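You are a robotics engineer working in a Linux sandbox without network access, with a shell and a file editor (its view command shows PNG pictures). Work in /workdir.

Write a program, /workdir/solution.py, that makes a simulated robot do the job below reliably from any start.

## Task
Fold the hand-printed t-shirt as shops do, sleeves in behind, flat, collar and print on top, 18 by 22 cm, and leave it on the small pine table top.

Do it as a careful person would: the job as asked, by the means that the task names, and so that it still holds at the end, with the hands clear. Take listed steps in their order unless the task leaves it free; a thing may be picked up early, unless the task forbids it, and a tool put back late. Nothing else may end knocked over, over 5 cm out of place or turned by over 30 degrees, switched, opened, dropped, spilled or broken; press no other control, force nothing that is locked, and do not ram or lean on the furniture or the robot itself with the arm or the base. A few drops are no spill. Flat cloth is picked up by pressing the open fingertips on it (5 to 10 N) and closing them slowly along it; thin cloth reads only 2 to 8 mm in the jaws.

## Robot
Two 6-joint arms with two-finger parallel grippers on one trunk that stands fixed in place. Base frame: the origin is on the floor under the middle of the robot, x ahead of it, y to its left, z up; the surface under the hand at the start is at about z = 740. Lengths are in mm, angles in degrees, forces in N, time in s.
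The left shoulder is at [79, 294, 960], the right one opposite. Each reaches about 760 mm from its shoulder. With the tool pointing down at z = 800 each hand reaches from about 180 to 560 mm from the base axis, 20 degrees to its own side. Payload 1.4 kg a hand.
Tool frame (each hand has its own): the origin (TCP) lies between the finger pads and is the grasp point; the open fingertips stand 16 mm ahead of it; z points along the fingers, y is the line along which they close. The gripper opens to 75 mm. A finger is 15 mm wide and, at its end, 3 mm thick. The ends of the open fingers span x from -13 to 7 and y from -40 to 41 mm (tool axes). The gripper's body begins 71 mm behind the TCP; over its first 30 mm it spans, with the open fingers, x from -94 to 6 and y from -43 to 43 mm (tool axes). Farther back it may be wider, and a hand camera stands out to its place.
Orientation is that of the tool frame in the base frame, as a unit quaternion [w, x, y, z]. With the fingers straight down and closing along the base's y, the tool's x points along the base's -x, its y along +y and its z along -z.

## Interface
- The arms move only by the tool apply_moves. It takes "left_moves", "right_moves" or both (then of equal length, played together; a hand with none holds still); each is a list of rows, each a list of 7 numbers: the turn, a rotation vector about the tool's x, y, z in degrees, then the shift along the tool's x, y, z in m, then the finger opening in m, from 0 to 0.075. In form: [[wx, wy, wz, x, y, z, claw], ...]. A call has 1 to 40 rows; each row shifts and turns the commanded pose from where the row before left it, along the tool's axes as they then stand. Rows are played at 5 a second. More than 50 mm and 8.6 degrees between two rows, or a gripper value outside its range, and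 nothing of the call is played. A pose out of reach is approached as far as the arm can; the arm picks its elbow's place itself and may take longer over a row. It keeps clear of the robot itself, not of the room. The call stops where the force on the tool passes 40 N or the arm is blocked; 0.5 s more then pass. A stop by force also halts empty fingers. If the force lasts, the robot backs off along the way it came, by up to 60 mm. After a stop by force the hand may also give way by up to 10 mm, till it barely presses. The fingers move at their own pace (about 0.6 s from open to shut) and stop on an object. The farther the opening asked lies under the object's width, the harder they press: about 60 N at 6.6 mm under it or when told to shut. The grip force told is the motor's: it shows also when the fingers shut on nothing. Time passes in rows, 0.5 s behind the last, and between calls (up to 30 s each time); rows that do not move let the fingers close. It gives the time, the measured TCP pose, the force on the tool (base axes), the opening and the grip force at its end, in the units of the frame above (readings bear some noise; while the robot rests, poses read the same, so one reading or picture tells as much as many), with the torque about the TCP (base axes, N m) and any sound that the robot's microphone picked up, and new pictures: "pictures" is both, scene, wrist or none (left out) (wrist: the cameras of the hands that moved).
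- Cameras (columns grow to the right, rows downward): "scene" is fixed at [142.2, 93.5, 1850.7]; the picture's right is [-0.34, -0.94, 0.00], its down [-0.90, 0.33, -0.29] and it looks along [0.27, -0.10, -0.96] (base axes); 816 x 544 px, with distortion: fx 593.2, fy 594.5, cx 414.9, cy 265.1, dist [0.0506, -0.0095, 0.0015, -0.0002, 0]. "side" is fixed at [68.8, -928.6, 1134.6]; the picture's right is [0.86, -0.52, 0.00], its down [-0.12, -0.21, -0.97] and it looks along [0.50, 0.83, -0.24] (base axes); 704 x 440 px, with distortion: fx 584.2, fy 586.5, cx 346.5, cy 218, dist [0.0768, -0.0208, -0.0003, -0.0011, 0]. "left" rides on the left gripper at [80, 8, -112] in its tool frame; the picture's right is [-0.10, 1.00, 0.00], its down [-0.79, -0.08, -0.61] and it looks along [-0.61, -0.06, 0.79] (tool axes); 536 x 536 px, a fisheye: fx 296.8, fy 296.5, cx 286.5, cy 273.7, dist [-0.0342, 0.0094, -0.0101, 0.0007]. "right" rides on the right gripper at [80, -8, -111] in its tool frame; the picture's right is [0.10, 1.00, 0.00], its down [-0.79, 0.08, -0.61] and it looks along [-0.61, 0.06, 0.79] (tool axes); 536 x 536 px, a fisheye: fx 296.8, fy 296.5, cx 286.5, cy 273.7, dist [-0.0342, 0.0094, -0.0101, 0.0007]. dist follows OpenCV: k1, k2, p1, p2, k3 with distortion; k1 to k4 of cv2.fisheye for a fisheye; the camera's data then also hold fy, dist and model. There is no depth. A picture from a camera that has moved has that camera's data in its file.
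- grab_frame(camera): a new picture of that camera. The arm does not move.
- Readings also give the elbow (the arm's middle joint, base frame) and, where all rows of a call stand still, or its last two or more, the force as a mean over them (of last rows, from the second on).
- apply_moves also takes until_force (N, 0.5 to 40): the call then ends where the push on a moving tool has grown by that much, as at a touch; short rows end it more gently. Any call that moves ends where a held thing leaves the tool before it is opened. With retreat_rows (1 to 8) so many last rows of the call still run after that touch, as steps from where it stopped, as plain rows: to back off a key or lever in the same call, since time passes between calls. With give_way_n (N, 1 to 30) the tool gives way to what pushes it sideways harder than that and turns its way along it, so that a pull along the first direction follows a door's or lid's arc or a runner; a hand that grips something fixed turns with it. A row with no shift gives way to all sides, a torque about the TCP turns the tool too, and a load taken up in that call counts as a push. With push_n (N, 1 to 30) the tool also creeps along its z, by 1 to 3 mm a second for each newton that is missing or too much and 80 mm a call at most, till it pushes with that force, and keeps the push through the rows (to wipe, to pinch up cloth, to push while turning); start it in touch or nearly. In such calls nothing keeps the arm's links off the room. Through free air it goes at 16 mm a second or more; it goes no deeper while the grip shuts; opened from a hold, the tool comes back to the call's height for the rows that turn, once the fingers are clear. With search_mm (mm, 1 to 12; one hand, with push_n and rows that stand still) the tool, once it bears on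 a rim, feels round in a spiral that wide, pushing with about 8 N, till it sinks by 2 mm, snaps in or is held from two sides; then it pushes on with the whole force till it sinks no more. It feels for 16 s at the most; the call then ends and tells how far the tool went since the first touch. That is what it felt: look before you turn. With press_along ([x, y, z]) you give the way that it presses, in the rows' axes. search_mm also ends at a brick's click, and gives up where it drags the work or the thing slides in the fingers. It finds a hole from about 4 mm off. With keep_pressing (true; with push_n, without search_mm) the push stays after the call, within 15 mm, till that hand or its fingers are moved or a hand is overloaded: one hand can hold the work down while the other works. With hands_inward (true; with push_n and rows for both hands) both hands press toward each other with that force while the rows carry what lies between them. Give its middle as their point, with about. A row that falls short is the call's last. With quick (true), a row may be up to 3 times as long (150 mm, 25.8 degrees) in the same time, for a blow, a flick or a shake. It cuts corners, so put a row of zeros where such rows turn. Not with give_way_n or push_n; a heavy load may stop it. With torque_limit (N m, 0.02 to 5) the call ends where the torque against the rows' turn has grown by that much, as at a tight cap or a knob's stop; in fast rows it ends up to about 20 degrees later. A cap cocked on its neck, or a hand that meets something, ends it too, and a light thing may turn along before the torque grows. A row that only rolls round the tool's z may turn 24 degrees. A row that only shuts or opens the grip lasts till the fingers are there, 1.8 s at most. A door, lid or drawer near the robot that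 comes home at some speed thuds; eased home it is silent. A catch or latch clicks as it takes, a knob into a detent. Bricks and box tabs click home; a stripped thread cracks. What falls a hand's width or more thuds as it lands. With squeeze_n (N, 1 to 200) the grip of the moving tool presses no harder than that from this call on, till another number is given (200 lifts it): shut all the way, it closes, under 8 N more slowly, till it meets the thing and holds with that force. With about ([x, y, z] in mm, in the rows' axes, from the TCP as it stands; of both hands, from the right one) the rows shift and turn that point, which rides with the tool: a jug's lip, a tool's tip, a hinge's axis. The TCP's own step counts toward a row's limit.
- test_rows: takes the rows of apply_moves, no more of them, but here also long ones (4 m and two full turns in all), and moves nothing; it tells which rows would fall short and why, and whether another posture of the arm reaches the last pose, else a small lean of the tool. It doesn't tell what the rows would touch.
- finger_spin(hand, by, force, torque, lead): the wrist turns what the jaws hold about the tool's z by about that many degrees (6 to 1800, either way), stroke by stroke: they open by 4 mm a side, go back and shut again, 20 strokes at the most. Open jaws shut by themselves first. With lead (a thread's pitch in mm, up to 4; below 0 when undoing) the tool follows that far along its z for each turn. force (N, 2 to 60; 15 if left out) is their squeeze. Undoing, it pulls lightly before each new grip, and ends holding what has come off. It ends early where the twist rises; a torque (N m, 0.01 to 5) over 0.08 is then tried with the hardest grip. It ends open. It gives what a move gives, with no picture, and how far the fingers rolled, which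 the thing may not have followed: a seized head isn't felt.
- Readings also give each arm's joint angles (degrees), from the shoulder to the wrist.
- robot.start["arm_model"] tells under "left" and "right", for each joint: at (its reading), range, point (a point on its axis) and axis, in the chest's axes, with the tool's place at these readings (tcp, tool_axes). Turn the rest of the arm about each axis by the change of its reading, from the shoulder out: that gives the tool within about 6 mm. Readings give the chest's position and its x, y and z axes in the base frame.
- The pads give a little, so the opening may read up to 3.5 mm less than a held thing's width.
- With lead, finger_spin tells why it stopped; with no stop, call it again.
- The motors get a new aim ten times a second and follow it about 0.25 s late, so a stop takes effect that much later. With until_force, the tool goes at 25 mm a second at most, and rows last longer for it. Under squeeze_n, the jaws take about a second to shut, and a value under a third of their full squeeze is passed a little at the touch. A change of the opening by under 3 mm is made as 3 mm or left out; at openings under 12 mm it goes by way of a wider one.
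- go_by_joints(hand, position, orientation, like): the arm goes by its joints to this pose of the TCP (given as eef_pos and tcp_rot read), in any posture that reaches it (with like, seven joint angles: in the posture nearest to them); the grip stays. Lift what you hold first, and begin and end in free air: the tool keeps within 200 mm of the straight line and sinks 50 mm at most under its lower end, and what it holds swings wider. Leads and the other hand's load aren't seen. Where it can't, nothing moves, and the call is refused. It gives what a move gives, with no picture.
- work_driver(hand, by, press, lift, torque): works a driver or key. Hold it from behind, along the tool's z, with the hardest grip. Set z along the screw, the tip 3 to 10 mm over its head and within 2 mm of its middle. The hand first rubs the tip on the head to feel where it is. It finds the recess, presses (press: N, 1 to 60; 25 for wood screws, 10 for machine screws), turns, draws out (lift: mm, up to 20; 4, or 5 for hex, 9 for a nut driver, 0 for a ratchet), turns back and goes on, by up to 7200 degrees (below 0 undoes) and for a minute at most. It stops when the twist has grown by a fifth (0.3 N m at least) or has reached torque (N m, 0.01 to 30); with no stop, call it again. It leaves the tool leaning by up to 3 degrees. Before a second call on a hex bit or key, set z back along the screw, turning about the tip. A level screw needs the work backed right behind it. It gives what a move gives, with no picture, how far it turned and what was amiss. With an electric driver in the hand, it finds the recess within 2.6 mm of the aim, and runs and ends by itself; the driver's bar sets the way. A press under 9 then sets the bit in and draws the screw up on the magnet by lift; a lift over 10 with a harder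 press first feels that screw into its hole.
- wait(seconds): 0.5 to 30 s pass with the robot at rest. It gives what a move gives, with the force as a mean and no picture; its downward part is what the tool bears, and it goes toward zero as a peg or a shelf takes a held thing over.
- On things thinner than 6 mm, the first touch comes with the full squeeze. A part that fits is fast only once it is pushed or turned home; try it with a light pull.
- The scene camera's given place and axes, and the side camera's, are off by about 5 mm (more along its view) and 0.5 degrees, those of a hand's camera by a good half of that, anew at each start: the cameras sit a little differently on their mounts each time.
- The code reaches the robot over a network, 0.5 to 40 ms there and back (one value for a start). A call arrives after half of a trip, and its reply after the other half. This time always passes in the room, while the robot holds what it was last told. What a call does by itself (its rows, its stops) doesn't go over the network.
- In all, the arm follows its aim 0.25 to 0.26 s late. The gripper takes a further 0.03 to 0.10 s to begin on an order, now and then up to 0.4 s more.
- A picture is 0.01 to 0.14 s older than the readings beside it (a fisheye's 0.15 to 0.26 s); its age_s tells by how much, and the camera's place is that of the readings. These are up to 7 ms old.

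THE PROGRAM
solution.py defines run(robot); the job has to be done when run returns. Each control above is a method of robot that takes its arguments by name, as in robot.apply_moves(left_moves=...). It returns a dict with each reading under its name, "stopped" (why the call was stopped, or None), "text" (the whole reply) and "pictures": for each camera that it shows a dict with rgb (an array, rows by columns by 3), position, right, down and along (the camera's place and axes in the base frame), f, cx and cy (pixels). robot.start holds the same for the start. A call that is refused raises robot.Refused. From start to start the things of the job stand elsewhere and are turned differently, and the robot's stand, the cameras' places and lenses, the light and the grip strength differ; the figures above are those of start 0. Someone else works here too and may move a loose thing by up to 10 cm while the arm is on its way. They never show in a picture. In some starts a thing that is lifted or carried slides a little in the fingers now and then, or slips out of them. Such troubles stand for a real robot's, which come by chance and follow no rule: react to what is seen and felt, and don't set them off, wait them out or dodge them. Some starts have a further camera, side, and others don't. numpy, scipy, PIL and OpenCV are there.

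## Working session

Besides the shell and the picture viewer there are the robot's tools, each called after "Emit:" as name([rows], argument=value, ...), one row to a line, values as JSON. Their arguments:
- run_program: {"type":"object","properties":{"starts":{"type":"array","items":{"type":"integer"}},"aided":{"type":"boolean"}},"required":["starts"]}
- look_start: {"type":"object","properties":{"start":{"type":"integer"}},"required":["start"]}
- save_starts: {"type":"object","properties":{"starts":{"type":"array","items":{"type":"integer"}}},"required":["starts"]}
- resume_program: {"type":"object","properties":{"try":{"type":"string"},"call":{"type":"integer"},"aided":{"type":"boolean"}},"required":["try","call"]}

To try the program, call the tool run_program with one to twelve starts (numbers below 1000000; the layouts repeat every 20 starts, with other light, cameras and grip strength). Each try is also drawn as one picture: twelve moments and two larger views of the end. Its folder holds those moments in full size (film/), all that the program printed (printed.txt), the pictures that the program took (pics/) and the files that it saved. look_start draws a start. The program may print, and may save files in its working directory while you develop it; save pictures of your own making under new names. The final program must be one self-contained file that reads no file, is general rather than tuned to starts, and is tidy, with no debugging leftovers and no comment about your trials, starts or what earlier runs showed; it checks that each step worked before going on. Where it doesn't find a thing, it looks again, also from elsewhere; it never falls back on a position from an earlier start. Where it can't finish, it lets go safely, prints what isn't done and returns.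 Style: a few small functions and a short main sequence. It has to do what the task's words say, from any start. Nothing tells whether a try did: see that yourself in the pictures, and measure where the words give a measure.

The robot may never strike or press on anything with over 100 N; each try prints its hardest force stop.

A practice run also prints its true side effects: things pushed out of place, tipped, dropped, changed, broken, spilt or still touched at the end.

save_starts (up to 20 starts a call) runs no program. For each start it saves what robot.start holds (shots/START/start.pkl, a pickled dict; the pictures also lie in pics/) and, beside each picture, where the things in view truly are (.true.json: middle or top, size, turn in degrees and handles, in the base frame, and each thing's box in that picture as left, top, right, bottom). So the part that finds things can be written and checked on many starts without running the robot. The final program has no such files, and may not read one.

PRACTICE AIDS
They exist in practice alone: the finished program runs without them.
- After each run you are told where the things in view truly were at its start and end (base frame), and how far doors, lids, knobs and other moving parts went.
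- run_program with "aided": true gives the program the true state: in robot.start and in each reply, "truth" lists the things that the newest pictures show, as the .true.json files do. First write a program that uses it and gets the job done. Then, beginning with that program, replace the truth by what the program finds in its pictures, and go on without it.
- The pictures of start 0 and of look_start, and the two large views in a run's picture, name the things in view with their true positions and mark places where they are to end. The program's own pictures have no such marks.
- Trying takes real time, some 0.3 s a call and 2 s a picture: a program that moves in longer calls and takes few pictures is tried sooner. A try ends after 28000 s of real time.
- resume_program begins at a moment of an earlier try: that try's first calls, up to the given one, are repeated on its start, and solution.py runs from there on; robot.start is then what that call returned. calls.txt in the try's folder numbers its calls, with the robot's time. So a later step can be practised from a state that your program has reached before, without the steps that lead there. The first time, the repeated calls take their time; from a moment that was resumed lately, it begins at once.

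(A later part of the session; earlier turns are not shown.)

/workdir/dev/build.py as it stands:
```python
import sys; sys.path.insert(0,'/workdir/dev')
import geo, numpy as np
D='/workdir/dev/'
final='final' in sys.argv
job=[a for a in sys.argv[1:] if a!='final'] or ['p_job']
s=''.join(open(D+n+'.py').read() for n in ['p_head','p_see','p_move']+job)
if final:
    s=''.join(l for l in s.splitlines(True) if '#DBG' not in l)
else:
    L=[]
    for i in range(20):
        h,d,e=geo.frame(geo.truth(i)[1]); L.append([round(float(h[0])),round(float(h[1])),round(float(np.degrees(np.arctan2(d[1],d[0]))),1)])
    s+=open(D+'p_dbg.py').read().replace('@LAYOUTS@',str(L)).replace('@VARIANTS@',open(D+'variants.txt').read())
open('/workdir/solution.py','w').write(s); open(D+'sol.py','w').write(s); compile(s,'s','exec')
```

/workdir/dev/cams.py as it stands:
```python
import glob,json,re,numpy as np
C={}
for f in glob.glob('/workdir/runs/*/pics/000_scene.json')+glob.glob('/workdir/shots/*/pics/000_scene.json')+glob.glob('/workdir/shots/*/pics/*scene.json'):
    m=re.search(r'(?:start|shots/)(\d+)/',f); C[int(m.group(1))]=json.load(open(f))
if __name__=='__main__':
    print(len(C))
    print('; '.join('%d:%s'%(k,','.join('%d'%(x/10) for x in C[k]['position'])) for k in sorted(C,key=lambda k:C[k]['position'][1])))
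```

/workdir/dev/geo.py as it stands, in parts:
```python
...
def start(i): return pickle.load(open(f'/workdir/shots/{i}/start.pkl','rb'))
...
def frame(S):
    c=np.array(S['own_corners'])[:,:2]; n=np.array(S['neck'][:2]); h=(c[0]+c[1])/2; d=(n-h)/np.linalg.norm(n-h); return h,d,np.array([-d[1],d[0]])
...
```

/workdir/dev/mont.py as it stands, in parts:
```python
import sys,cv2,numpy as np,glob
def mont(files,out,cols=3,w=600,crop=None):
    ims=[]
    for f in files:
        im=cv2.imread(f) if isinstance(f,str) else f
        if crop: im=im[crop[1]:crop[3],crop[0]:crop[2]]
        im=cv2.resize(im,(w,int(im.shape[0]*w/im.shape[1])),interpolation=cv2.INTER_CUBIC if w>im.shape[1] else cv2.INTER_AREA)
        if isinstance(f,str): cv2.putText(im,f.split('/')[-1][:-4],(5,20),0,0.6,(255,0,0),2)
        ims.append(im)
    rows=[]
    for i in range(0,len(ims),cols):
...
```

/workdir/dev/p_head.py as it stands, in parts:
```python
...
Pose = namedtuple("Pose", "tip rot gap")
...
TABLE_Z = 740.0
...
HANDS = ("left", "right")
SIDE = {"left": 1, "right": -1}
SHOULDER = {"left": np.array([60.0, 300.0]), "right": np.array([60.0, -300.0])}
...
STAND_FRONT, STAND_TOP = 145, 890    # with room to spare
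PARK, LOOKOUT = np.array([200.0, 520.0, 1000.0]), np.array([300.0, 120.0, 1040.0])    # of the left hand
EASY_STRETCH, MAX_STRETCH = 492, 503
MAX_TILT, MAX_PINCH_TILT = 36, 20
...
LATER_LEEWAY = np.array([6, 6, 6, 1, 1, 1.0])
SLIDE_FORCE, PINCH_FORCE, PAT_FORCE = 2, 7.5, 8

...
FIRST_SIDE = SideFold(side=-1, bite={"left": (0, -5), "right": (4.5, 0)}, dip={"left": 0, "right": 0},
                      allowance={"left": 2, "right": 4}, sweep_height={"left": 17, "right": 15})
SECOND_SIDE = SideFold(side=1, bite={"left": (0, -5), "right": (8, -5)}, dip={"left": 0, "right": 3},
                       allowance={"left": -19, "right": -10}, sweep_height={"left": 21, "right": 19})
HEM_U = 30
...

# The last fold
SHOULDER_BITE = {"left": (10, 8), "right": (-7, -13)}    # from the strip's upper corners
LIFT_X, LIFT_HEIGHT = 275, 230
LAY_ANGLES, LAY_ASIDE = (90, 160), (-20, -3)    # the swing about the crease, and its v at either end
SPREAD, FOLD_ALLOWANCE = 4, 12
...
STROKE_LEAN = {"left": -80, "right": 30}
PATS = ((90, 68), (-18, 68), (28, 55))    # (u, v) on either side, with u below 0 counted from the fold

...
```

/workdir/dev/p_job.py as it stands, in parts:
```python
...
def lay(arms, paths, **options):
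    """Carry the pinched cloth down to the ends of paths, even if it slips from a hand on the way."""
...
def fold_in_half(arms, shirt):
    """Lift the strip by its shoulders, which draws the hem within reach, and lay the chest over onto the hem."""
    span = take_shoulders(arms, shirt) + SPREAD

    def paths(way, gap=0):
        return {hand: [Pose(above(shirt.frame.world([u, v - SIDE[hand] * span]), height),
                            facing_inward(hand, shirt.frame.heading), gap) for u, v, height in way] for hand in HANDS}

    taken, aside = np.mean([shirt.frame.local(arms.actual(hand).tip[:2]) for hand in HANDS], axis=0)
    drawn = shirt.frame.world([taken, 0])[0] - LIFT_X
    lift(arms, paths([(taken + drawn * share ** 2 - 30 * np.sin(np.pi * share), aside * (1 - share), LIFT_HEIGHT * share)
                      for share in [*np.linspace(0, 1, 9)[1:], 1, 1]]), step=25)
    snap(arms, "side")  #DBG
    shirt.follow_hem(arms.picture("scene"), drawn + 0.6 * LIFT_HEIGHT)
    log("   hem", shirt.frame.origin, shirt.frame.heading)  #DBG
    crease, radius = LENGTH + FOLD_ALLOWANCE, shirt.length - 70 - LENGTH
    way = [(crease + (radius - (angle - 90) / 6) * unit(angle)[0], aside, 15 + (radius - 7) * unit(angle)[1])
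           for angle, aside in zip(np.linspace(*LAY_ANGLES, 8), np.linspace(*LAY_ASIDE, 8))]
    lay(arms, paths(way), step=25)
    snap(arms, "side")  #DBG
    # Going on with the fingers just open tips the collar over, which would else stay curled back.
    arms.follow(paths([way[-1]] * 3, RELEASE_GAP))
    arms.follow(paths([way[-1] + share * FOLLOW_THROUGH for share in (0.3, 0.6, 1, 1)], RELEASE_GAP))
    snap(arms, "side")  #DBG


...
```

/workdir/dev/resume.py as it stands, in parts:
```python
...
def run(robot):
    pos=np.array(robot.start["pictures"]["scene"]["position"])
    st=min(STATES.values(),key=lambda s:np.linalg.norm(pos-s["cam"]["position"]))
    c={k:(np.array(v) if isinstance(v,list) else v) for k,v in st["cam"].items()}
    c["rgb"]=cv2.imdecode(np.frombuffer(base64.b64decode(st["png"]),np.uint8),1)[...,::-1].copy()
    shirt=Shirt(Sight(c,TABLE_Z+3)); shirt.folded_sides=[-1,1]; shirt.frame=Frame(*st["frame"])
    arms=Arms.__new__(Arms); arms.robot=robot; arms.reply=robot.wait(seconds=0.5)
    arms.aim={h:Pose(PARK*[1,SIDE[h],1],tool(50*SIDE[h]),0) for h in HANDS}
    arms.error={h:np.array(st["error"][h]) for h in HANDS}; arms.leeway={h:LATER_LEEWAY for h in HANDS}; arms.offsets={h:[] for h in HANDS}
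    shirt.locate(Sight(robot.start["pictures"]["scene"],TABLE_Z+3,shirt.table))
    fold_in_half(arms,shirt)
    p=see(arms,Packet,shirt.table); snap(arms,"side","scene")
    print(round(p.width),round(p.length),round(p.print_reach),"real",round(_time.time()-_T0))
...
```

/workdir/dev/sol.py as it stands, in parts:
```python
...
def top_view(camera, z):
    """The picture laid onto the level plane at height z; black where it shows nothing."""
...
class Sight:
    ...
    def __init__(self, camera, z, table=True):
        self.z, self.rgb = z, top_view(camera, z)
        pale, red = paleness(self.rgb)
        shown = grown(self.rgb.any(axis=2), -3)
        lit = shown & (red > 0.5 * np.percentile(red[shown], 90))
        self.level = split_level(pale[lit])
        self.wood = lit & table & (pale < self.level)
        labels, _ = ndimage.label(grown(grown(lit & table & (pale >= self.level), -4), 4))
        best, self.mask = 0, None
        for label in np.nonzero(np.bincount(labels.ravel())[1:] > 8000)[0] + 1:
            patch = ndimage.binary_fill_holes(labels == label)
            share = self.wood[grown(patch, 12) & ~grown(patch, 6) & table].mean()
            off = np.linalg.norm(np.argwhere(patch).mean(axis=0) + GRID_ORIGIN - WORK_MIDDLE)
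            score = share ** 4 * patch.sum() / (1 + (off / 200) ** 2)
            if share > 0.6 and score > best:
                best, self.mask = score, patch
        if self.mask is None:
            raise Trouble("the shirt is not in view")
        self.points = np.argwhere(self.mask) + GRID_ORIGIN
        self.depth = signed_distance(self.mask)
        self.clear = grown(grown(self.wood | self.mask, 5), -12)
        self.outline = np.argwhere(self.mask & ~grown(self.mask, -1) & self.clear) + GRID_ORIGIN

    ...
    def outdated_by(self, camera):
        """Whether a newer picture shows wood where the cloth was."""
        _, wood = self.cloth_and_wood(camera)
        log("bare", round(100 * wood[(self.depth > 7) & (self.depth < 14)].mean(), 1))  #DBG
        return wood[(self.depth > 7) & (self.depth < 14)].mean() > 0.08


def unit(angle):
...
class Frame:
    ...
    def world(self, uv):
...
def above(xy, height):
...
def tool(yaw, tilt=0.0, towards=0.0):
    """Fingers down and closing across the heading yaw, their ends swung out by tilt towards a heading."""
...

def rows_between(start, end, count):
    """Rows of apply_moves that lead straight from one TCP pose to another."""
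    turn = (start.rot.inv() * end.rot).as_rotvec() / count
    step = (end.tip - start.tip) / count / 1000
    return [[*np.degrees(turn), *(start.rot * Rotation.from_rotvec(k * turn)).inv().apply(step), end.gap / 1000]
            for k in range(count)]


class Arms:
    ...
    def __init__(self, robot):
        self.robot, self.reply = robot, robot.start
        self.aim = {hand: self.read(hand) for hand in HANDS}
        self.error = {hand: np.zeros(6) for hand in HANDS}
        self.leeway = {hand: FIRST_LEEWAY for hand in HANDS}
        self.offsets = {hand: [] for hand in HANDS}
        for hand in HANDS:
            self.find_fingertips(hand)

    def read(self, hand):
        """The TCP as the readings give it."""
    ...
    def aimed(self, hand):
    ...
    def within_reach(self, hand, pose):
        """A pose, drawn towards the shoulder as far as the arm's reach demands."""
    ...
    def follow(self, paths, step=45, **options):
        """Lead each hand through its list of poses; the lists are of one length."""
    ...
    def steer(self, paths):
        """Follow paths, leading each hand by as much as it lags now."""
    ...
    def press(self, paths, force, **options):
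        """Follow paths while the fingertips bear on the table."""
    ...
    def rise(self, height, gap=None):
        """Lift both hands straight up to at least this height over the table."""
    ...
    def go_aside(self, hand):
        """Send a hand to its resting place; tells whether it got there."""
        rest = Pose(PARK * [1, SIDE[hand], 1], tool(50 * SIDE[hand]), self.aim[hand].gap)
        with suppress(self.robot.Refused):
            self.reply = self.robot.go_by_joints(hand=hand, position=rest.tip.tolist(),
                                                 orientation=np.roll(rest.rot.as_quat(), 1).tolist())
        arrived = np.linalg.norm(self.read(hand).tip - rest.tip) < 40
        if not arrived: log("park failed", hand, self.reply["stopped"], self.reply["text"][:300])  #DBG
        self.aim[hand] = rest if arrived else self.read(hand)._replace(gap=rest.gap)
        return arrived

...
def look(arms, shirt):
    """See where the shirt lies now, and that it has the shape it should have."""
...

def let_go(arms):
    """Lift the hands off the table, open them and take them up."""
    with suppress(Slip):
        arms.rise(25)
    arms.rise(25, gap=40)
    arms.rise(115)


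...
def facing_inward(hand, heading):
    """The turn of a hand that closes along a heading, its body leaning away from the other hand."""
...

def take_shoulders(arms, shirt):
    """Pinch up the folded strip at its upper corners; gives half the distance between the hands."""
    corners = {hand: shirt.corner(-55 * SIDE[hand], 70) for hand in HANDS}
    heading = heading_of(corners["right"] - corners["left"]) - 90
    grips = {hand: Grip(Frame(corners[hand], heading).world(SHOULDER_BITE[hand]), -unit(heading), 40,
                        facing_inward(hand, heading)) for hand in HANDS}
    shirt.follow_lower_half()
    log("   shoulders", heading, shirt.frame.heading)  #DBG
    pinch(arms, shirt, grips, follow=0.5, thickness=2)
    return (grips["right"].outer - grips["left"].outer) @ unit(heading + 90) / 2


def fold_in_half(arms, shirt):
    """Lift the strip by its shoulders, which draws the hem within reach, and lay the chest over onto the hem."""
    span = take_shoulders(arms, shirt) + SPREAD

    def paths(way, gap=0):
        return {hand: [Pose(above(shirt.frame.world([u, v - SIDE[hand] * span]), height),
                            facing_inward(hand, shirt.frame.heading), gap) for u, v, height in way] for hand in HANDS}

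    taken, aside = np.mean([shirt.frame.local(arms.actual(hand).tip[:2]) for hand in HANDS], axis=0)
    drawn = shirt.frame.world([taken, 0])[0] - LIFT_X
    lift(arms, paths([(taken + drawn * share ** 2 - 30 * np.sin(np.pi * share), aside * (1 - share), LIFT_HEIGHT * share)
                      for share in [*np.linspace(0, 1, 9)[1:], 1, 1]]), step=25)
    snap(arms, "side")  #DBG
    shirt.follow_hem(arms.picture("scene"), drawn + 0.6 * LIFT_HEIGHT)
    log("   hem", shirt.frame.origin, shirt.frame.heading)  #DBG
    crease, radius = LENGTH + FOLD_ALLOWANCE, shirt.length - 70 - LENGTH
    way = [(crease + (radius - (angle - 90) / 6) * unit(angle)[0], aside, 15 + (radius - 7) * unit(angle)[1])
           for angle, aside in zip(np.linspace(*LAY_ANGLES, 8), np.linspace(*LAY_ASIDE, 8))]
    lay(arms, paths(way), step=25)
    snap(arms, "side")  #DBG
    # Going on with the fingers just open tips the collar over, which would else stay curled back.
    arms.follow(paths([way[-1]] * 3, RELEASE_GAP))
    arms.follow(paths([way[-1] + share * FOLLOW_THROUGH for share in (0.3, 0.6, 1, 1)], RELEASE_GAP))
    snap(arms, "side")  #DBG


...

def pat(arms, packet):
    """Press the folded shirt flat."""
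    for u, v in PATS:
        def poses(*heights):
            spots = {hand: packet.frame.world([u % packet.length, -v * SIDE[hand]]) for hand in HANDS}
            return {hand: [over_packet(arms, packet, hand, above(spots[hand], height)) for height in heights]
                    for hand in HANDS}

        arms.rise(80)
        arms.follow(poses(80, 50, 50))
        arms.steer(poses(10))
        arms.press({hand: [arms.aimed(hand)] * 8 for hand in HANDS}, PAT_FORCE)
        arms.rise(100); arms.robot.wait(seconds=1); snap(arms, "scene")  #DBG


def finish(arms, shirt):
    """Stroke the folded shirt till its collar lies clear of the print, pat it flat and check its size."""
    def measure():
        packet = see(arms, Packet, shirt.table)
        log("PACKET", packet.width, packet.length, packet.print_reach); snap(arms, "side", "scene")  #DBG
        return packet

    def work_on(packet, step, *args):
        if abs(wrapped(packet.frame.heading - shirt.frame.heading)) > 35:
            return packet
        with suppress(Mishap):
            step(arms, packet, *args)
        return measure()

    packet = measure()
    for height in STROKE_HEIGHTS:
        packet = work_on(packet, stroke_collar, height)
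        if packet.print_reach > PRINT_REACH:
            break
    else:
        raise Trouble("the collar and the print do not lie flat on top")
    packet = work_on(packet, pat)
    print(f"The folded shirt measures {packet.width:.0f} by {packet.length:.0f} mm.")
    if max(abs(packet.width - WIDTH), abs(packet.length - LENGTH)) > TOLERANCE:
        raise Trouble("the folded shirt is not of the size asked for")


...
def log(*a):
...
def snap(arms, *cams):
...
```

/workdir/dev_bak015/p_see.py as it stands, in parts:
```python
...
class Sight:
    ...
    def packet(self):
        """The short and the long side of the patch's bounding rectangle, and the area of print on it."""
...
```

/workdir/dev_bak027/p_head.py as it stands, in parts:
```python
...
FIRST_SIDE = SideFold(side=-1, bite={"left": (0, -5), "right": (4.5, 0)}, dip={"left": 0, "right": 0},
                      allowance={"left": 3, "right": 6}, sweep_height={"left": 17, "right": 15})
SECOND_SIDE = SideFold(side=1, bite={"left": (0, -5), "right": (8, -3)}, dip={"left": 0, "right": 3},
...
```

View /workdir/dev/a.png

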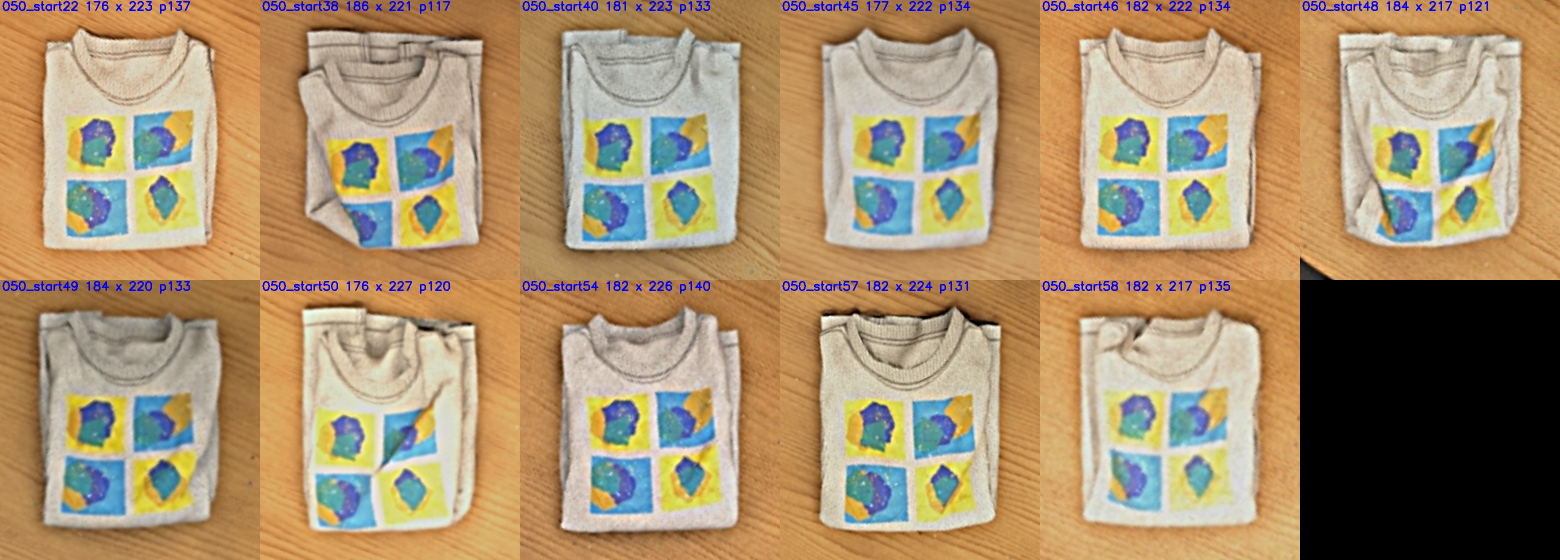

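```bash
cd /workdir && python3 - <<'EOF'
p='/workdir/dev/p_head.py'; s=open(p).read()
s=s.replace('allowance={"left": 2, "right": 4}','allowance={"left": 3, "right": 6}').replace('allowance={"left": -19, "right": -10}','allowance={"left": -16, "right": -7}')
open(p,'w').write(s)
p='/workdir/dev/p_job.py'; s=open(p).read()
s=s.replace('''    snap(arms, "side")  #DBG
    shirt.follow_hem''','''    snap(arms, *HANDS, "side")  #DBG
    shirt.follow_hem''').replace('''    lay(arms, paths(way), step=25)
    snap(arms, "side")''','''    lay(arms, paths(way), step=25)
    snap(arms, *HANDS, "side")''')
open(p,'w').write(s)
EOF
cat > dev/t32.py <<'EOF'
# spans by the readings at pinch, top of lift, end of lay
import sys,glob,re,numpy as np
for d in [x for r in sys.argv[1:] for x in sorted(glob.glob('/workdir/runs/%s*'%r))]:
    t=open(d+'/log.txt').read()
    if '   shoulders' not in t: continue
    t=t[t.rindex('   shoulders'):]; g=t.index('GAPS')
    f=lambda s:[np.array([[float(x) for x in v.split()] for v in m]) for m in re.findall(r'l tip \[(.*?)\] off \[(.*?)\].*\n +r tip \[(.*?)\] off \[(.*?)\]',s)]
    R=[f(t[:g])[-1]]+f(t[g:])[:2]
    print(d[-11:],' | '.join('span %.0f aim %.0f dz %.0f'%(np.linalg.norm(a[0]-a[2]),np.linalg.norm((a[0]-a[1]-a[2]+a[3])[:2]),a[0][2]-a[2][2]) for a in R), [round(float(re.findall(r'calibrate %s \[(.*?)\]'%h,t)[1].split()[5])) for h in ('left','right')])
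EOF
python3 dev/t32.py 050 035 036 027_start5; python3 dev/resume.py 'SPREAD=24' >/dev/null
```

```text
050_start22 span 117 aim 132 dz 0 | span 134 aim 137 dz 3 | span 136 aim 137 dz 1 [-6, 3]
050_start38 span 127 aim 141 dz -0 | span 143 aim 142 dz -4 | span 144 aim 142 dz -2 [6, 6]
050_start40 span 125 aim 138 dz -1 | span 141 aim 142 dz 4 | span 141 aim 142 dz 1 [2, 1]
050_start45 span 124 aim 132 dz 0 | span 137 aim 138 dz -0 | span 139 aim 138 dz 0 [4, 1]
050_start46 span 121 aim 133 dz -0 | span 138 aim 138 dz -2 | span 139 aim 138 dz -2 [2, 1]
050_start48 span 121 aim 139 dz 2 | span 139 aim 142 dz -10 | span 137 aim 142 dz -4 [5, 3]
050_start49 span 128 aim 142 dz 0 | span 143 aim 141 dz -2 | span 143 aim 142 dz -0 [3, 0]
050_start50 span 104 aim 118 dz 0 | span 129 aim 129 dz -4 | span 131 aim 129 dz -1 [3, 2]
050_start54 span 116 aim 130 dz -0 | span 135 aim 136 dz -3 | span 136 aim 136 dz -3 [-3, 0]
050_start57 span 116 aim 129 dz 1 | span 138 aim 137 dz -2 | span 136 aim 137 dz -2 [4, -1]
050_start58 span 125 aim 138 dz 1 | span 145 aim 147 dz -5 | span 145 aim 146 dz -4 [5, 4]
035_start38 span 128 aim 141 dz 1 | span 157 aim 166 dz -5 | span 158 aim 166 dz -3 [6, 5]
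036_start46 span 124 aim 139 dz 1 | span 154 aim 161 dz -5 | span 155 aim 161 dz -1 [3, 0]
027_start53 span 110 aim 124 dz 0 | span 122 aim 131 dz -3 | span 125 aim 132 dz -3 [3, -2]
027_start54 span 131 aim 146 dz 1 | span 150 aim 150 dz -3 | span 152 aim 150 dz -4 [-4, 0]
027_start55 span 124 aim 138 dz 1 | span 138 aim 143 dz -2 | span 140 aim 143 dz -2 [-1, 0]
027_start56 span 127 aim 142 dz 1 | span 145 aim 148 dz 3 | span 141 aim 148 dz -0 [-2, -1]
027_start57 span 112 aim 127 dz -0 | span 134 aim 136 dz -2 | span 132 aim 136 dz -0 [3, -1]
```

Emit:
resume_program(try="027_start38", call=127)

```text
start 38: the program ran to its end; ended at 191 s after 31 calls; force stops 0; side effects: none; picture: runs/055_start38/film.png
truly, at the start (base frame, mm): small pine table top top [470.0, -39.0, 740.0], turned -90.0 degrees; hand-printed t-shirt middle [475.0, -94.0, 742.0], its own corners (two of the hem, then the upper outer ends) [[250.0, -269.0, 742.0], [237.0, 63.0, 742.0], [580.0, 163.0, 743.0], [600.0, -341.0, 743.0]], the middle of its top edge [678.0, -86.0, 742.0], 100% lying open
truly, at the end (base frame, mm): small pine table top top [470.0, -39.0, 740.0], turned -90.0 degrees; hand-printed t-shirt middle [397.0, -20.0, 756.0], its own corners (two of the hem, then the upper outer ends) [[490.0, 47.0, 758.0], [493.0, -4.0, 759.0], [436.0, 33.0, 757.0], [442.0, -62.0, 757.0]], the middle of its top edge [383.0, -7.0, 769.0], 25% lying open; red boat layer middle [295.0, -550.0, 791.0], turned -90.0 degrees; green dune layer middle [338.0, -549.0, 791.0], turned -90.0 degrees; yellow sky layer middle [379.0, -550.0, 791.0], turned -90.0 degrees; blue wave layer middle [421.0, -550.0, 791.0], turned -90.0 degrees; layer stand middle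 [400.0, -550.0, 751.0], turned -90.0 degrees; white window layer middle [461.0, -549.0, 791.0], turned -90.0 degrees; purple cliff layer middle [505.0, -549.0, 791.0], turned -90.0 degrees; tunnel card plinth middle [375.0, -739.0, 750.0], turned -90.0 degrees
183 214 71 real 186
```

```bash
cd /workdir; python3 dev/t32.py 051; python3 dev/t30.py 51 && python3 - <<'EOF'
import glob,cv2,sys
sys.path.insert(0,'/workdir/dev')
from mont import mont
d=glob.glob('/workdir/runs/051_*')[0]
L=sorted(glob.glob(d+'/pics/*_left.png'))[-2:]; R=sorted(glob.glob(d+'/pics/*_right.png'))[-2:]
ims=[cv2.imread(f)[20:420,70:470] for f in (L[0],R[0],L[1],R[1])]+[cv2.resize(cv2.imread('/workdir/dev/a.png'),(400,400))]
mont(ims,'/workdir/dev/a.png',5,300)
EOF
```

```text
Traceback (most recent call last):
  File "/workdir/dev/t30.py", line 11, in <module>
    d=glob.glob('/workdir/runs/%03d_*'%int(n))[0]; st=d.split('start')[1]
      ~~~~~~~~~~~~~~~~~~~~~~~~~~~~~~~~~~~~~~~~^^^
IndexError: list index out of range
```

View /workdir/dev/a.png

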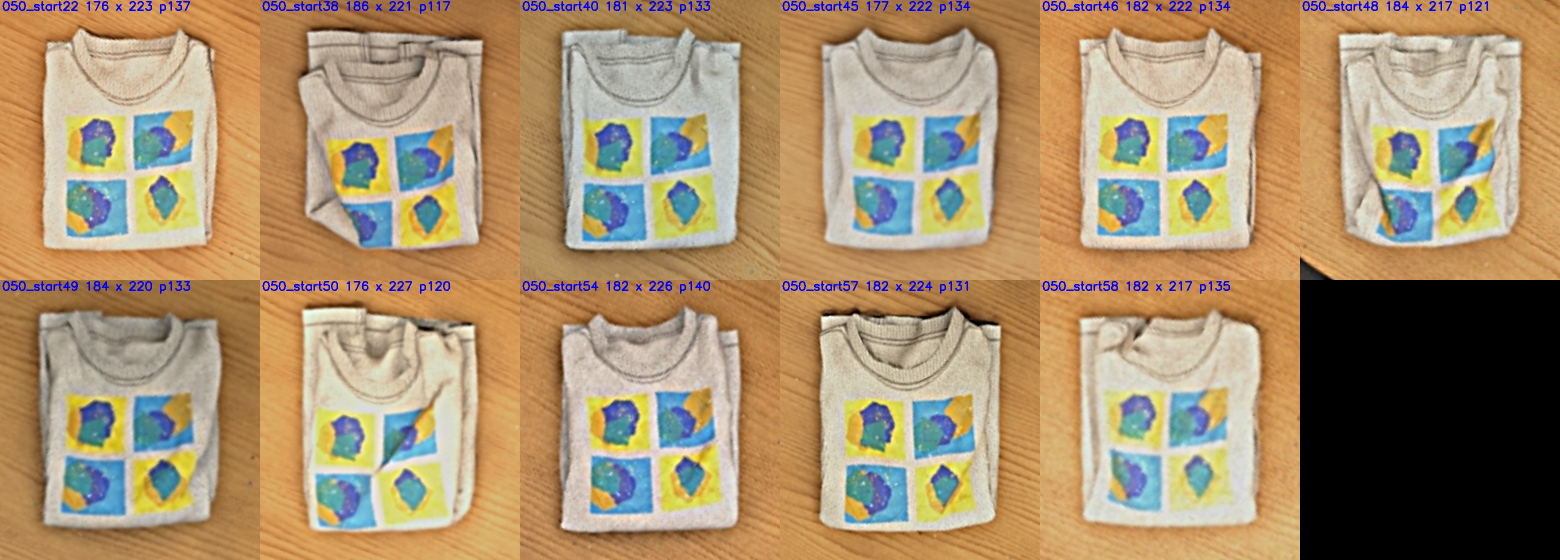

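```bash
cd /workdir && python3 dev/t32.py 055; python3 dev/t30.py 55 && python3 - <<'EOF'
import glob,cv2,sys
sys.path.insert(0,'/workdir/dev')
from mont import mont
d=glob.glob('/workdir/runs/055_*')[0]
L=sorted(glob.glob(d+'/pics/*_left.png'))[-2:]; R=sorted(glob.glob(d+'/pics/*_right.png'))[-2:]
ims=[cv2.imread(f)[20:420,70:470] for f in (L[0],R[0],L[1],R[1])]+[cv2.resize(cv2.imread('/workdir/dev/a.png'),(400,400))]
mont(ims,'/workdir/dev/a.png',5,300)
EOF
```

```text
055_start38 span 128 aim 141 dz 2 | span 167 aim 188 dz 0 | span 167 aim 188 dz 0 [6, 5]
```

View /workdir/dev/a.png

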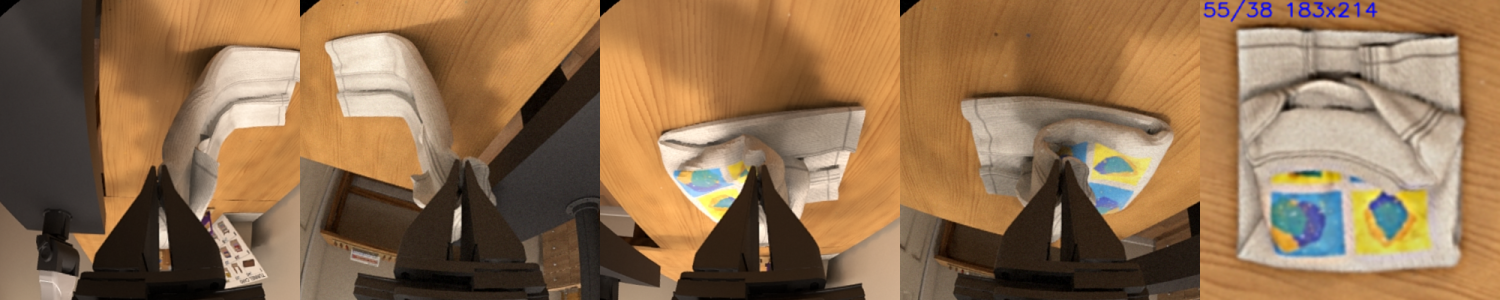

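```bash
cd /workdir && cp dev_bak027/p_job.py dev/p_job.py && python3 dev/resume.py '
_lay=lay
def lay(arms, paths, **o):
    arms.follow({h:[p[0]] for h,p in paths.items()}, step=48)
    arms.follow({h:[p[3],p[5],p[7],p[7]] for h,p in paths.items()}, step=100, quick=True)
def lay(arms, paths, **o):
    arms.follow({h:[p[0],p[2],p[4],p[6],p[7],p[7]] for h,p in paths.items()}, step=75, quick=True)
' >/dev/null
```

```text
(no output)
```

Emit:
resume_program(try="027_start38", call=127)

```text
start 38: the program ran to its end; ended at 188 s after 26 calls; force stops 0; side effects: none; picture: runs/056_start38/film.png
truly, at the start (base frame, mm): small pine table top top [470.0, -39.0, 740.0], turned -90.0 degrees; hand-printed t-shirt middle [475.0, -94.0, 742.0], its own corners (two of the hem, then the upper outer ends) [[250.0, -269.0, 742.0], [237.0, 63.0, 742.0], [580.0, 163.0, 743.0], [600.0, -341.0, 743.0]], the middle of its top edge [678.0, -86.0, 742.0], 100% lying open
truly, at the end (base frame, mm): small pine table top top [470.0, -39.0, 740.0], turned -90.0 degrees; hand-printed t-shirt middle [393.0, -19.0, 754.0], its own corners (two of the hem, then the upper outer ends) [[490.0, 50.0, 757.0], [495.0, 1.0, 752.0], [426.0, 22.0, 746.0], [417.0, -68.0, 757.0]], the middle of its top edge [479.0, 18.0, 746.0], 27% lying open; red boat layer middle [295.0, -550.0, 791.0], turned -90.0 degrees; green dune layer middle [338.0, -549.0, 791.0], turned -90.0 degrees; yellow sky layer middle [379.0, -550.0, 791.0], turned -90.0 degrees; blue wave layer middle [421.0, -550.0, 791.0], turned -90.0 degrees; layer stand middle [400.0, -550.0, 751.0], turned -90.0 degrees; white window layer middle [461.0, -549.0, 791.0], turned -90.0 degrees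; purple cliff layer middle [505.0, -549.0, 791.0], turned -90.0 degrees; tunnel card plinth middle [375.0, -739.0, 750.0], turned -90.0 degrees
183 225 123 real 323
```

```bash
cd /workdir && python3 dev/resume.py '
_fold=fold_in_half
def fold_in_half(arms, shirt):
    global PATS, PAT_FORCE
    PATS=((215,76),(245,76),(275,76),(305,76)); PAT_FORCE=12
    class P: frame=Frame(shirt.frame.world([450,0]),shirt.frame.heading+180); length=450
    P.frame=shirt.frame
    pat(arms,P); look(arms,shirt); _fold(arms,shirt)
' >/dev/null
```

```text
(no output)
```

Emit:
resume_program(try="027_start38", call=127)

```text
start 38: the program ran to its end; ended at 230 s after 59 calls; force stops 0; side effects: none; picture: runs/057_start38/film.png
truly, at the start (base frame, mm): small pine table top top [470.0, -39.0, 740.0], turned -90.0 degrees; hand-printed t-shirt middle [475.0, -94.0, 742.0], its own corners (two of the hem, then the upper outer ends) [[250.0, -269.0, 742.0], [237.0, 63.0, 742.0], [580.0, 163.0, 743.0], [600.0, -341.0, 743.0]], the middle of its top edge [678.0, -86.0, 742.0], 100% lying open
truly, at the end (base frame, mm): small pine table top top [470.0, -39.0, 740.0], turned -90.0 degrees; hand-printed t-shirt middle [392.0, -30.0, 754.0], its own corners (two of the hem, then the upper outer ends) [[488.0, 37.0, 758.0], [493.0, -12.0, 750.0], [437.0, -20.0, 745.0], [424.0, -79.0, 756.0]], the middle of its top edge [480.0, 11.0, 746.0], 27% lying open; red boat layer middle [295.0, -550.0, 791.0], turned -90.0 degrees; green dune layer middle [338.0, -549.0, 791.0], turned -90.0 degrees; yellow sky layer middle [379.0, -550.0, 791.0], turned -90.0 degrees; blue wave layer middle [421.0, -550.0, 791.0], turned -90.0 degrees; layer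 stand middle [400.0, -550.0, 751.0], turned -90.0 degrees; white window layer middle [461.0, -549.0, 791.0], turned -90.0 degrees; purple cliff layer middle [505.0, -549.0, 791.0], turned -90.0 degrees; tunnel card plinth middle [375.0, -739.0, 750.0], turned -90.0 degrees
187 224 121 real 542
```

```bash
cd /workdir; rm dev/a.png; python3 dev/t30.py $(ls runs | tail -2 | cut -c1-3)
```

```text
(no output)
```

View /workdir/dev/a.png

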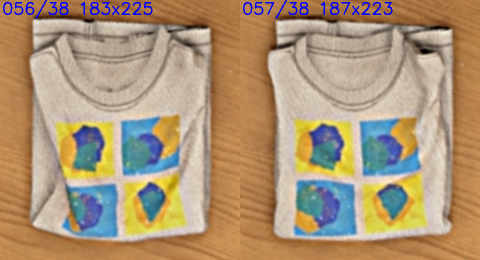

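Emit:
resume_program(try="027_start46", call=125)

```text
start 46: the program ran to its end; ended at 231 s after 59 calls; force stops 0; side effects: none; picture: runs/058_start46/film.png
truly, at the start (base frame, mm): small pine table top top [520.0, -39.0, 740.0], turned -90.0 degrees; hand-printed t-shirt middle [518.0, -67.0, 742.0], its own corners (two of the hem, then the upper outer ends) [[262.0, -192.0, 742.0], [318.0, 137.0, 742.0], [674.0, 162.0, 743.0], [588.0, -335.0, 743.0]], the middle of its top edge [718.0, -101.0, 742.0], 100% lying open
truly, at the end (base frame, mm): small pine table top top [520.0, -39.0, 740.0], turned -90.0 degrees; hand-printed t-shirt middle [414.0, -13.0, 753.0], its own corners (two of the hem, then the upper outer ends) [[514.0, 46.0, 758.0], [526.0, -11.0, 754.0], [430.0, 40.0, 752.0], [424.0, -70.0, 755.0]], the middle of its top edge [513.0, 6.0, 749.0], 28% lying open; red boat layer middle [345.0, -549.0, 791.0], turned -90.0 degrees; green dune layer middle [389.0, -549.0, 791.0], turned -90.0 degrees; yellow sky layer middle [429.0, -549.0, 791.0], turned -90.0 degrees; blue wave layer middle [471.0, -549.0, 791.0], turned -90.0 degrees; layer stand middle [450.0, -549.0, 751.0], turned -90.0 degrees; white window layer middle [511.0, -549.0, 791.0], turned -90.0 degrees; tunnel card plinth middle [425.0, -739.0, 750.0], turned -90.0 degrees; purple cliff layer middle [555.0, -549.0, 791.0], turned -90.0 degrees
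188 219 127 real 393
```

Emit:
resume_program(try="027_start54", call=127)

```text
start 54: the program ran to its end; ended at 235 s after 59 calls; force stops 0; side effects: none; picture: runs/059_start54/film.png
truly, at the start (base frame, mm): small pine table top top [470.0, -39.0, 740.0], turned -90.0 degrees; hand-printed t-shirt middle [475.0, -9.0, 742.0], its own corners (two of the hem, then the upper outer ends) [[295.0, -231.0, 742.0], [208.0, 91.0, 742.0], [519.0, 264.0, 743.0], [652.0, -223.0, 743.0]], the middle of its top edge [671.0, 44.0, 742.0], 100% lying open
truly, at the end (base frame, mm): small pine table top top [470.0, -39.0, 740.0], turned -90.0 degrees; hand-printed t-shirt middle [396.0, -33.0, 756.0], its own corners (two of the hem, then the upper outer ends) [[489.0, 43.0, 755.0], [505.0, -20.0, 767.0], [442.0, -51.0, 749.0], [418.0, -69.0, 756.0]], the middle of its top edge [383.0, -31.0, 770.0], 28% lying open; red boat layer middle [295.0, -549.0, 791.0], turned -90.0 degrees; green dune layer middle [339.0, -549.0, 791.0], turned -90.0 degrees; yellow sky layer middle [379.0, -549.0, 791.0], turned -90.0 degrees; blue wave layer middle [421.0, -549.0, 791.0], turned -90.0 degrees; layer stand middle [400.0, -549.0, 751.0], turned -90.0 degrees; white window layer middle [461.0, -549.0, 791.0], turned -90.0 degrees; purple cliff layer middle [505.0, -549.0, 791.0], turned -90.0 degrees; tunnel card plinth middle [375.0, -739.0, 750.0], turned -90.0 degrees
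194 218 97 real 308
```

```bash
cd /workdir; rm dev/a.png; python3 dev/t30.py $(ls runs | tail -2 | cut -c1-3); for d in $(ls -d runs/* | tail -3); do grep -E "^look|TEXT" $d/log.txt | cut -c1-120; done; grep -A2 "push_n': 12" runs/057_start38/log.txt | cut -c1-150 | head -12
```

```text
look [671.9  81.1] -162.8 stray 13.8 [175, 173, 177, 177, 168]
look [672.5  79.3] -162.8 stray 15.1 [177, 176, 173, 174, 172]
look [671.3  79.5] -163.9 stray 11.9 [180, 182, 180, 176, 165]
look [675.6  87.2] -161.0 stray 27.3 [181, 185, 179, 176, 148]
look [675.2  82.9] -162.0 stray 15.4 [181, 183, 181, 178, 170]
look [676.1  79.9] -162.1 stray 17.1 [182, 188, 172, 176, 171]
[4] t=168.7 real=47 {'push_n': 12} stop=None
      l tip [453.2  82.  735.9] off [13.8 -7.2 -9.1] [-2.  -2.9 -0.4] F [-2.4, 1.6, 8.0] gap 0.0
      r tip [490.  -55.2 743.8] off [ 4.7 -1.  -0.7] [-0.1 -0.4 -0.2] F [-7.4, -3.9, 13.2] gap 0.0
--
[9] t=176.6 real=100 {'push_n': 12} stop=None
      l tip [424.4  73.9 735.3] off [ 13.6  -9.4 -12.5] [-2.6 -3.  -0.7] F [-2.7, 2.0, 10.3] gap 0.0
      r tip [458.5 -64.9 743.7] off [ 3.4 -0.8 -1.1] [ 0.1 -0.3  0. ] F [-5.6, -4.6, 14.2] gap 0.0
--
[14] t=184.4 real=151 {'push_n': 12} stop=None
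      l tip [398.7  63.2 736.2] off [ 14.   -9.  -11.9] [-2.8 -3.  -0.6] F [-1.3, 1.9, 9.6] gap 0.0
      r tip [430.4 -75.2 744.2] off [ 1.5 -1.6 -0.6] [ 0.4 -0.4 -0.1] F [-6.0, -4.4, 12.9] gap 0.0
--
```

View /workdir/dev/a.png

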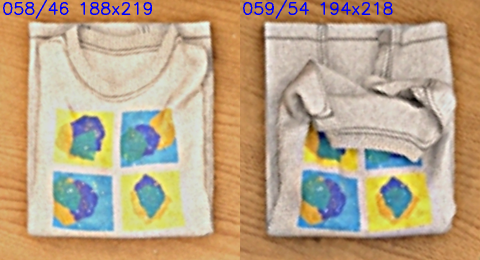

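```bash
cd /workdir && python3 - <<'EOF'
p='/workdir/dev/p_head.py'; s=open(p).read()
s=s.replace('''PARK, LOOKOUT = np.array([200.0, 520.0, 1000.0]), np.array([300.0, 120.0, 1040.0])    # of the left hand
''','''REST_REACH, REST_Z = 261, 1000.0    # of a hand that is out of the way, from its shoulder
LOOKOUT = np.array([300.0, 120.0, 1040.0])    # of the left hand
''')
s=s.replace('SLIDE_FORCE, PINCH_FORCE, PAT_FORCE = 2, 7.5, 8','SLIDE_FORCE, PINCH_FORCE, CREASE_FORCE, PAT_FORCE = 2, 7.5, 12, 8')
s=s.replace('''# The last fold
''','''# The last fold
CREASE_SPOTS = ((215, 78), (245, 78), (275, 78), (305, 78))    # (u, v) on either side
''')
s=s.replace("# (u, v) on either side, with u below 0 counted from the fold","# u below 0 is counted from the fold")
open(p,'w').write(s)

p='/workdir/dev/p_move.py'; s=open(p).read()
s=s.replace('''def rows_between(''','''def resting_pose(hand, eye):
    """Where a hand hides nothing from a camera at eye: aside, and swung back if the camera looks from that side."""
    swing = 105 if SIDE[hand] * eye[1] > 0.65 * (eye[2] - TABLE_Z) else 57.5
    xy = SHOULDER[hand] + REST_REACH * unit(SIDE[hand] * swing)
    return Pose(np.r_[xy, REST_Z], tool(SIDE[hand] * (swing - 7.5)), 0)


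def rows_between(''')
s=s.replace('''        self.error = {hand: np.zeros(6)''','''        self.rest = {hand: resting_pose(hand, robot.start["pictures"]["scene"]["position"]) for hand in HANDS}
        self.error = {hand: np.zeros(6)''')
s=s.replace('''        rest = Pose(PARK * [1, SIDE[hand], 1], tool(50 * SIDE[hand]), self.aim[hand].gap)
''','''        rest = self.rest[hand]._replace(gap=self.aim[hand].gap)
''')
open(p,'w').write(s)

p='/workdir/dev/p_see.py'; s=open(p).read()
s=s.replace('''        self.z, self.rgb = z, top_view(camera, z)
''','''        self.z, self.eye, self.rgb = z, np.array(camera["position"]), top_view(camera, z)
''')
s=s.replace('''        """Whether a newer picture shows wood where the cloth was."""
''','''        """Whether a newer picture from the same place shows wood where the cloth was."""
        if np.linalg.norm(camera["position"] - self.eye) > 10:
            return False
''')
open(p,'w').write(s)

p='/workdir/dev/p_job.py'; s=open(p).read()
a=s.index('def pat(arms, packet):'); b=s.index('def finish(')
s=s[:a]+'''def pat(arms, packet):
    """Press the folded shirt flat."""
    press_on(arms, packet.frame, [(u % packet.length, v) for u, v in PATS], partial(over_packet, arms, packet), PAT_FORCE)


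'''+s[b:]
s=s.replace('''def let_go(arms):''','''def press_on(arms, frame, spots, pose_at, force):
    """Press the shut fingers on the cloth at each (u, v), one hand on either side of the middle."""
    def poses(u, v, *heights):
        return {hand: [pose_at(hand, above(frame.world([u, -v * SIDE[hand]]), height)) for height in heights]
                for hand in HANDS}

    for spot in spots:
        arms.rise(80)
        arms.follow(poses(*spot, 80, 50, 50))
        arms.steer(poses(*spot, 10))
        arms.press({hand: [arms.aimed(hand)] * 8 for hand in HANDS}, force)


def let_go(arms):''')
s=s.replace('''def take_shoulders(''','''def set_creases(arms, shirt):
    """Press the strip's edges flat where the last fold will cross them; loose edges would tuck in there."""
    def pose_at(hand, tip):
        return arms.within_reach(hand, Pose(tip, facing_inward(hand, shirt.frame.heading), 0))

    press_on(arms, shirt.frame, CREASE_SPOTS, pose_at, CREASE_FORCE)
    look(arms, shirt)


def take_shoulders(''')
s=s.replace('''    span = take_shoulders(arms, shirt) + SPREAD
''','''    set_creases(arms, shirt)
    span = take_shoulders(arms, shirt) + SPREAD
''')
open(p,'w').write(s)

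p='/workdir/dev/resume.py'; s=open(p).read()
s=s.replace('''    arms.aim={h:Pose(PARK*[1,SIDE[h],1],tool(50*SIDE[h]),0) for h in HANDS}''','''    arms.rest={h:resting_pose(h,pos) for h in HANDS}; arms.aim=dict(arms.rest)''')
open(p,'w').write(s)
EOF
python3 dev/resume.py >/dev/null; python3 dev/names.py dev/sol.py | head -2; python3 -c "
import sys; sys.path.insert(0,'dev'); from sol import *
from cams import C
print(resting_pose('left',[0,0,1800]).tip, resting_pose('right',[195,-953,1462]).tip, sorted(round(abs(c['position'][1])/(c['position'][2]-740),2) for c in C.values())[-4:])"
```

```text
undefined {}
unused ['__init__', '_', 'run']
[ 200.2  520.1 1000. ] [  -7.6 -552.1 1000. ] [0.33, 0.38, 0.48, 1.32]
```

Emit:
resume_program(try="027_start38", call=127)

```text
start 38: the program ran to its end; ended at 222 s after 47 calls; force stops 0; side effects: none; picture: runs/060_start38/film.png
truly, at the start (base frame, mm): small pine table top top [470.0, -39.0, 740.0], turned -90.0 degrees; hand-printed t-shirt middle [475.0, -94.0, 742.0], its own corners (two of the hem, then the upper outer ends) [[250.0, -269.0, 742.0], [237.0, 63.0, 742.0], [580.0, 163.0, 743.0], [600.0, -341.0, 743.0]], the middle of its top edge [678.0, -86.0, 742.0], 100% lying open
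truly, at the end (base frame, mm): small pine table top top [470.0, -39.0, 740.0], turned -90.0 degrees; hand-printed t-shirt middle [386.0, -19.0, 756.0], its own corners (two of the hem, then the upper outer ends) [[490.0, 47.0, 757.0], [493.0, -3.0, 759.0], [438.0, -18.0, 748.0], [415.0, -66.0, 758.0]], the middle of its top edge [374.0, -13.0, 770.0], 27% lying open; red boat layer middle [295.0, -550.0, 791.0], turned -90.0 degrees; green dune layer middle [338.0, -549.0, 791.0], turned -90.0 degrees; yellow sky layer middle [379.0, -550.0, 791.0], turned -90.0 degrees; blue wave layer middle [421.0, -550.0, 791.0], turned -90.0 degrees; layer stand middle [400.0, -550.0, 751.0], turned -90.0 degrees; white window layer middle [461.0, -549.0, 791.0], turned -90.0 degrees; purple cliff layer middle [505.0, -549.0, 791.0], turned -90.0 degrees; tunnel card plinth middle [375.0, -739.0, 750.0], turned -90.0 degrees
182 224 86 real 299
```

Emit:
resume_program(try="027_start46", call=125)

```text
start 46: the program ran to its end; ended at 222 s after 47 calls; force stops 0; side effects: none; picture: runs/061_start46/film.png
truly, at the start (base frame, mm): small pine table top top [520.0, -39.0, 740.0], turned -90.0 degrees; hand-printed t-shirt middle [518.0, -67.0, 742.0], its own corners (two of the hem, then the upper outer ends) [[262.0, -192.0, 742.0], [318.0, 137.0, 742.0], [674.0, 162.0, 743.0], [588.0, -335.0, 743.0]], the middle of its top edge [718.0, -101.0, 742.0], 100% lying open
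truly, at the end (base frame, mm): small pine table top top [520.0, -39.0, 740.0], turned -90.0 degrees; hand-printed t-shirt middle [411.0, -18.0, 756.0], its own corners (two of the hem, then the upper outer ends) [[508.0, 55.0, 757.0], [524.0, -10.0, 767.0], [433.0, -69.0, 749.0], [426.0, -70.0, 772.0]], the middle of its top edge [498.0, 6.0, 746.0], 27% lying open; red boat layer middle [345.0, -549.0, 791.0], turned -90.0 degrees; green dune layer middle [389.0, -549.0, 791.0], turned -90.0 degrees; yellow sky layer middle [429.0, -549.0, 791.0], turned -90.0 degrees; blue wave layer middle [471.0, -549.0, 791.0], turned -90.0 degrees; layer stand middle [450.0, -549.0, 751.0], turned -90.0 degrees; white window layer middle [511.0, -549.0, 791.0], turned -90.0 degrees; tunnel card plinth middle [425.0, -739.0, 750.0], turned -90.0 degrees; purple cliff layer middle [555.0, -549.0, 791.0], turned -90.0 degrees
189 221 123 real 258
```

Emit:
resume_program(try="027_start54", call=127)

```text
start 54: the program ran to its end; ended at 228 s after 47 calls; force stops 0; side effects: none; picture: runs/062_start54/film.png
truly, at the start (base frame, mm): small pine table top top [470.0, -39.0, 740.0], turned -90.0 degrees; hand-printed t-shirt middle [475.0, -9.0, 742.0], its own corners (two of the hem, then the upper outer ends) [[295.0, -231.0, 742.0], [208.0, 91.0, 742.0], [519.0, 264.0, 743.0], [652.0, -223.0, 743.0]], the middle of its top edge [671.0, 44.0, 742.0], 100% lying open
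truly, at the end (base frame, mm): small pine table top top [470.0, -39.0, 740.0], turned -90.0 degrees; hand-printed t-shirt middle [410.0, -23.0, 755.0], its own corners (two of the hem, then the upper outer ends) [[495.0, 51.0, 754.0], [511.0, -4.0, 752.0], [457.0, -18.0, 746.0], [434.0, -67.0, 753.0]], the middle of its top edge [498.0, 19.0, 755.0], 27% lying open; red boat layer middle [295.0, -549.0, 791.0], turned -90.0 degrees; green dune layer middle [339.0, -549.0, 791.0], turned -90.0 degrees; yellow sky layer middle [379.0, -549.0, 791.0], turned -90.0 degrees; blue wave layer middle [421.0, -549.0, 791.0], turned -90.0 degrees; layer stand middle [400.0, -549.0, 751.0], turned -90.0 degrees; white window layer middle [461.0, -549.0, 791.0], turned -90.0 degrees; purple cliff layer middle [505.0, -549.0, 791.0], turned -90.0 degrees; tunnel card plinth middle [375.0, -739.0, 750.0], turned -90.0 degrees
192 221 129 real 234
```

```bash
cd /workdir; rm dev/a.png; python3 dev/t30.py $(ls runs | tail -3 | cut -c1-3); for d in $(ls -d runs/* | tail -3); do grep -E "^look|TEXT" $d/log.txt | cut -c1-120 | tail -1; grep -A2 "push_n': 12" $d/log.txt | cut -c1-150 | sed -n 6,7p; done
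```

```text
look [671.7  81.6] -162.8 stray 12.6 [177, 177, 182, 179, 175]
      l tip [415.3  80.9 733.4] off [  1.8  -5.1 -15.5] [-0.5 -0.6 -0.1] F [-2.1, 2.3, 10.1] gap 0.0
      r tip [462.4 -66.2 739.7] off [  4.5  -0.7 -12.8] [ 0.2 -0.8 -0.1] F [-2.0, -1.8, 9.4] gap 0.0
look [671.3  78.6] -163.9 stray 11.2 [181, 184, 188, 177, 170]
      l tip [416.5  84.8 736.9] off [  5.5  -2.7 -10.8] [-0.5 -0.7  0.1] F [-3.0, 1.8, 11.6] gap 0.0
      r tip [458.3 -64.1 740.1] off [  5.4   0.2 -13.2] [ 0.3 -0.7 -0.4] F [-3.8, -2.5, 10.3] gap 0.0
look [675.8  82.6] -162.3 stray 14.1 [182, 187, 186, 180, 174]
      l tip [421.8  79.2 736.3] off [  4.7  -2.4 -13.2] [-1.1 -1.1  0. ] F [-2.9, 1.9, 9.6] gap 0.0
      r tip [467.7 -65.4 738.7] off [  6.4   1.7 -15.1] [-0.  -1.  -0.2] F [-2.5, -2.1, 7.7] gap 0.0
```

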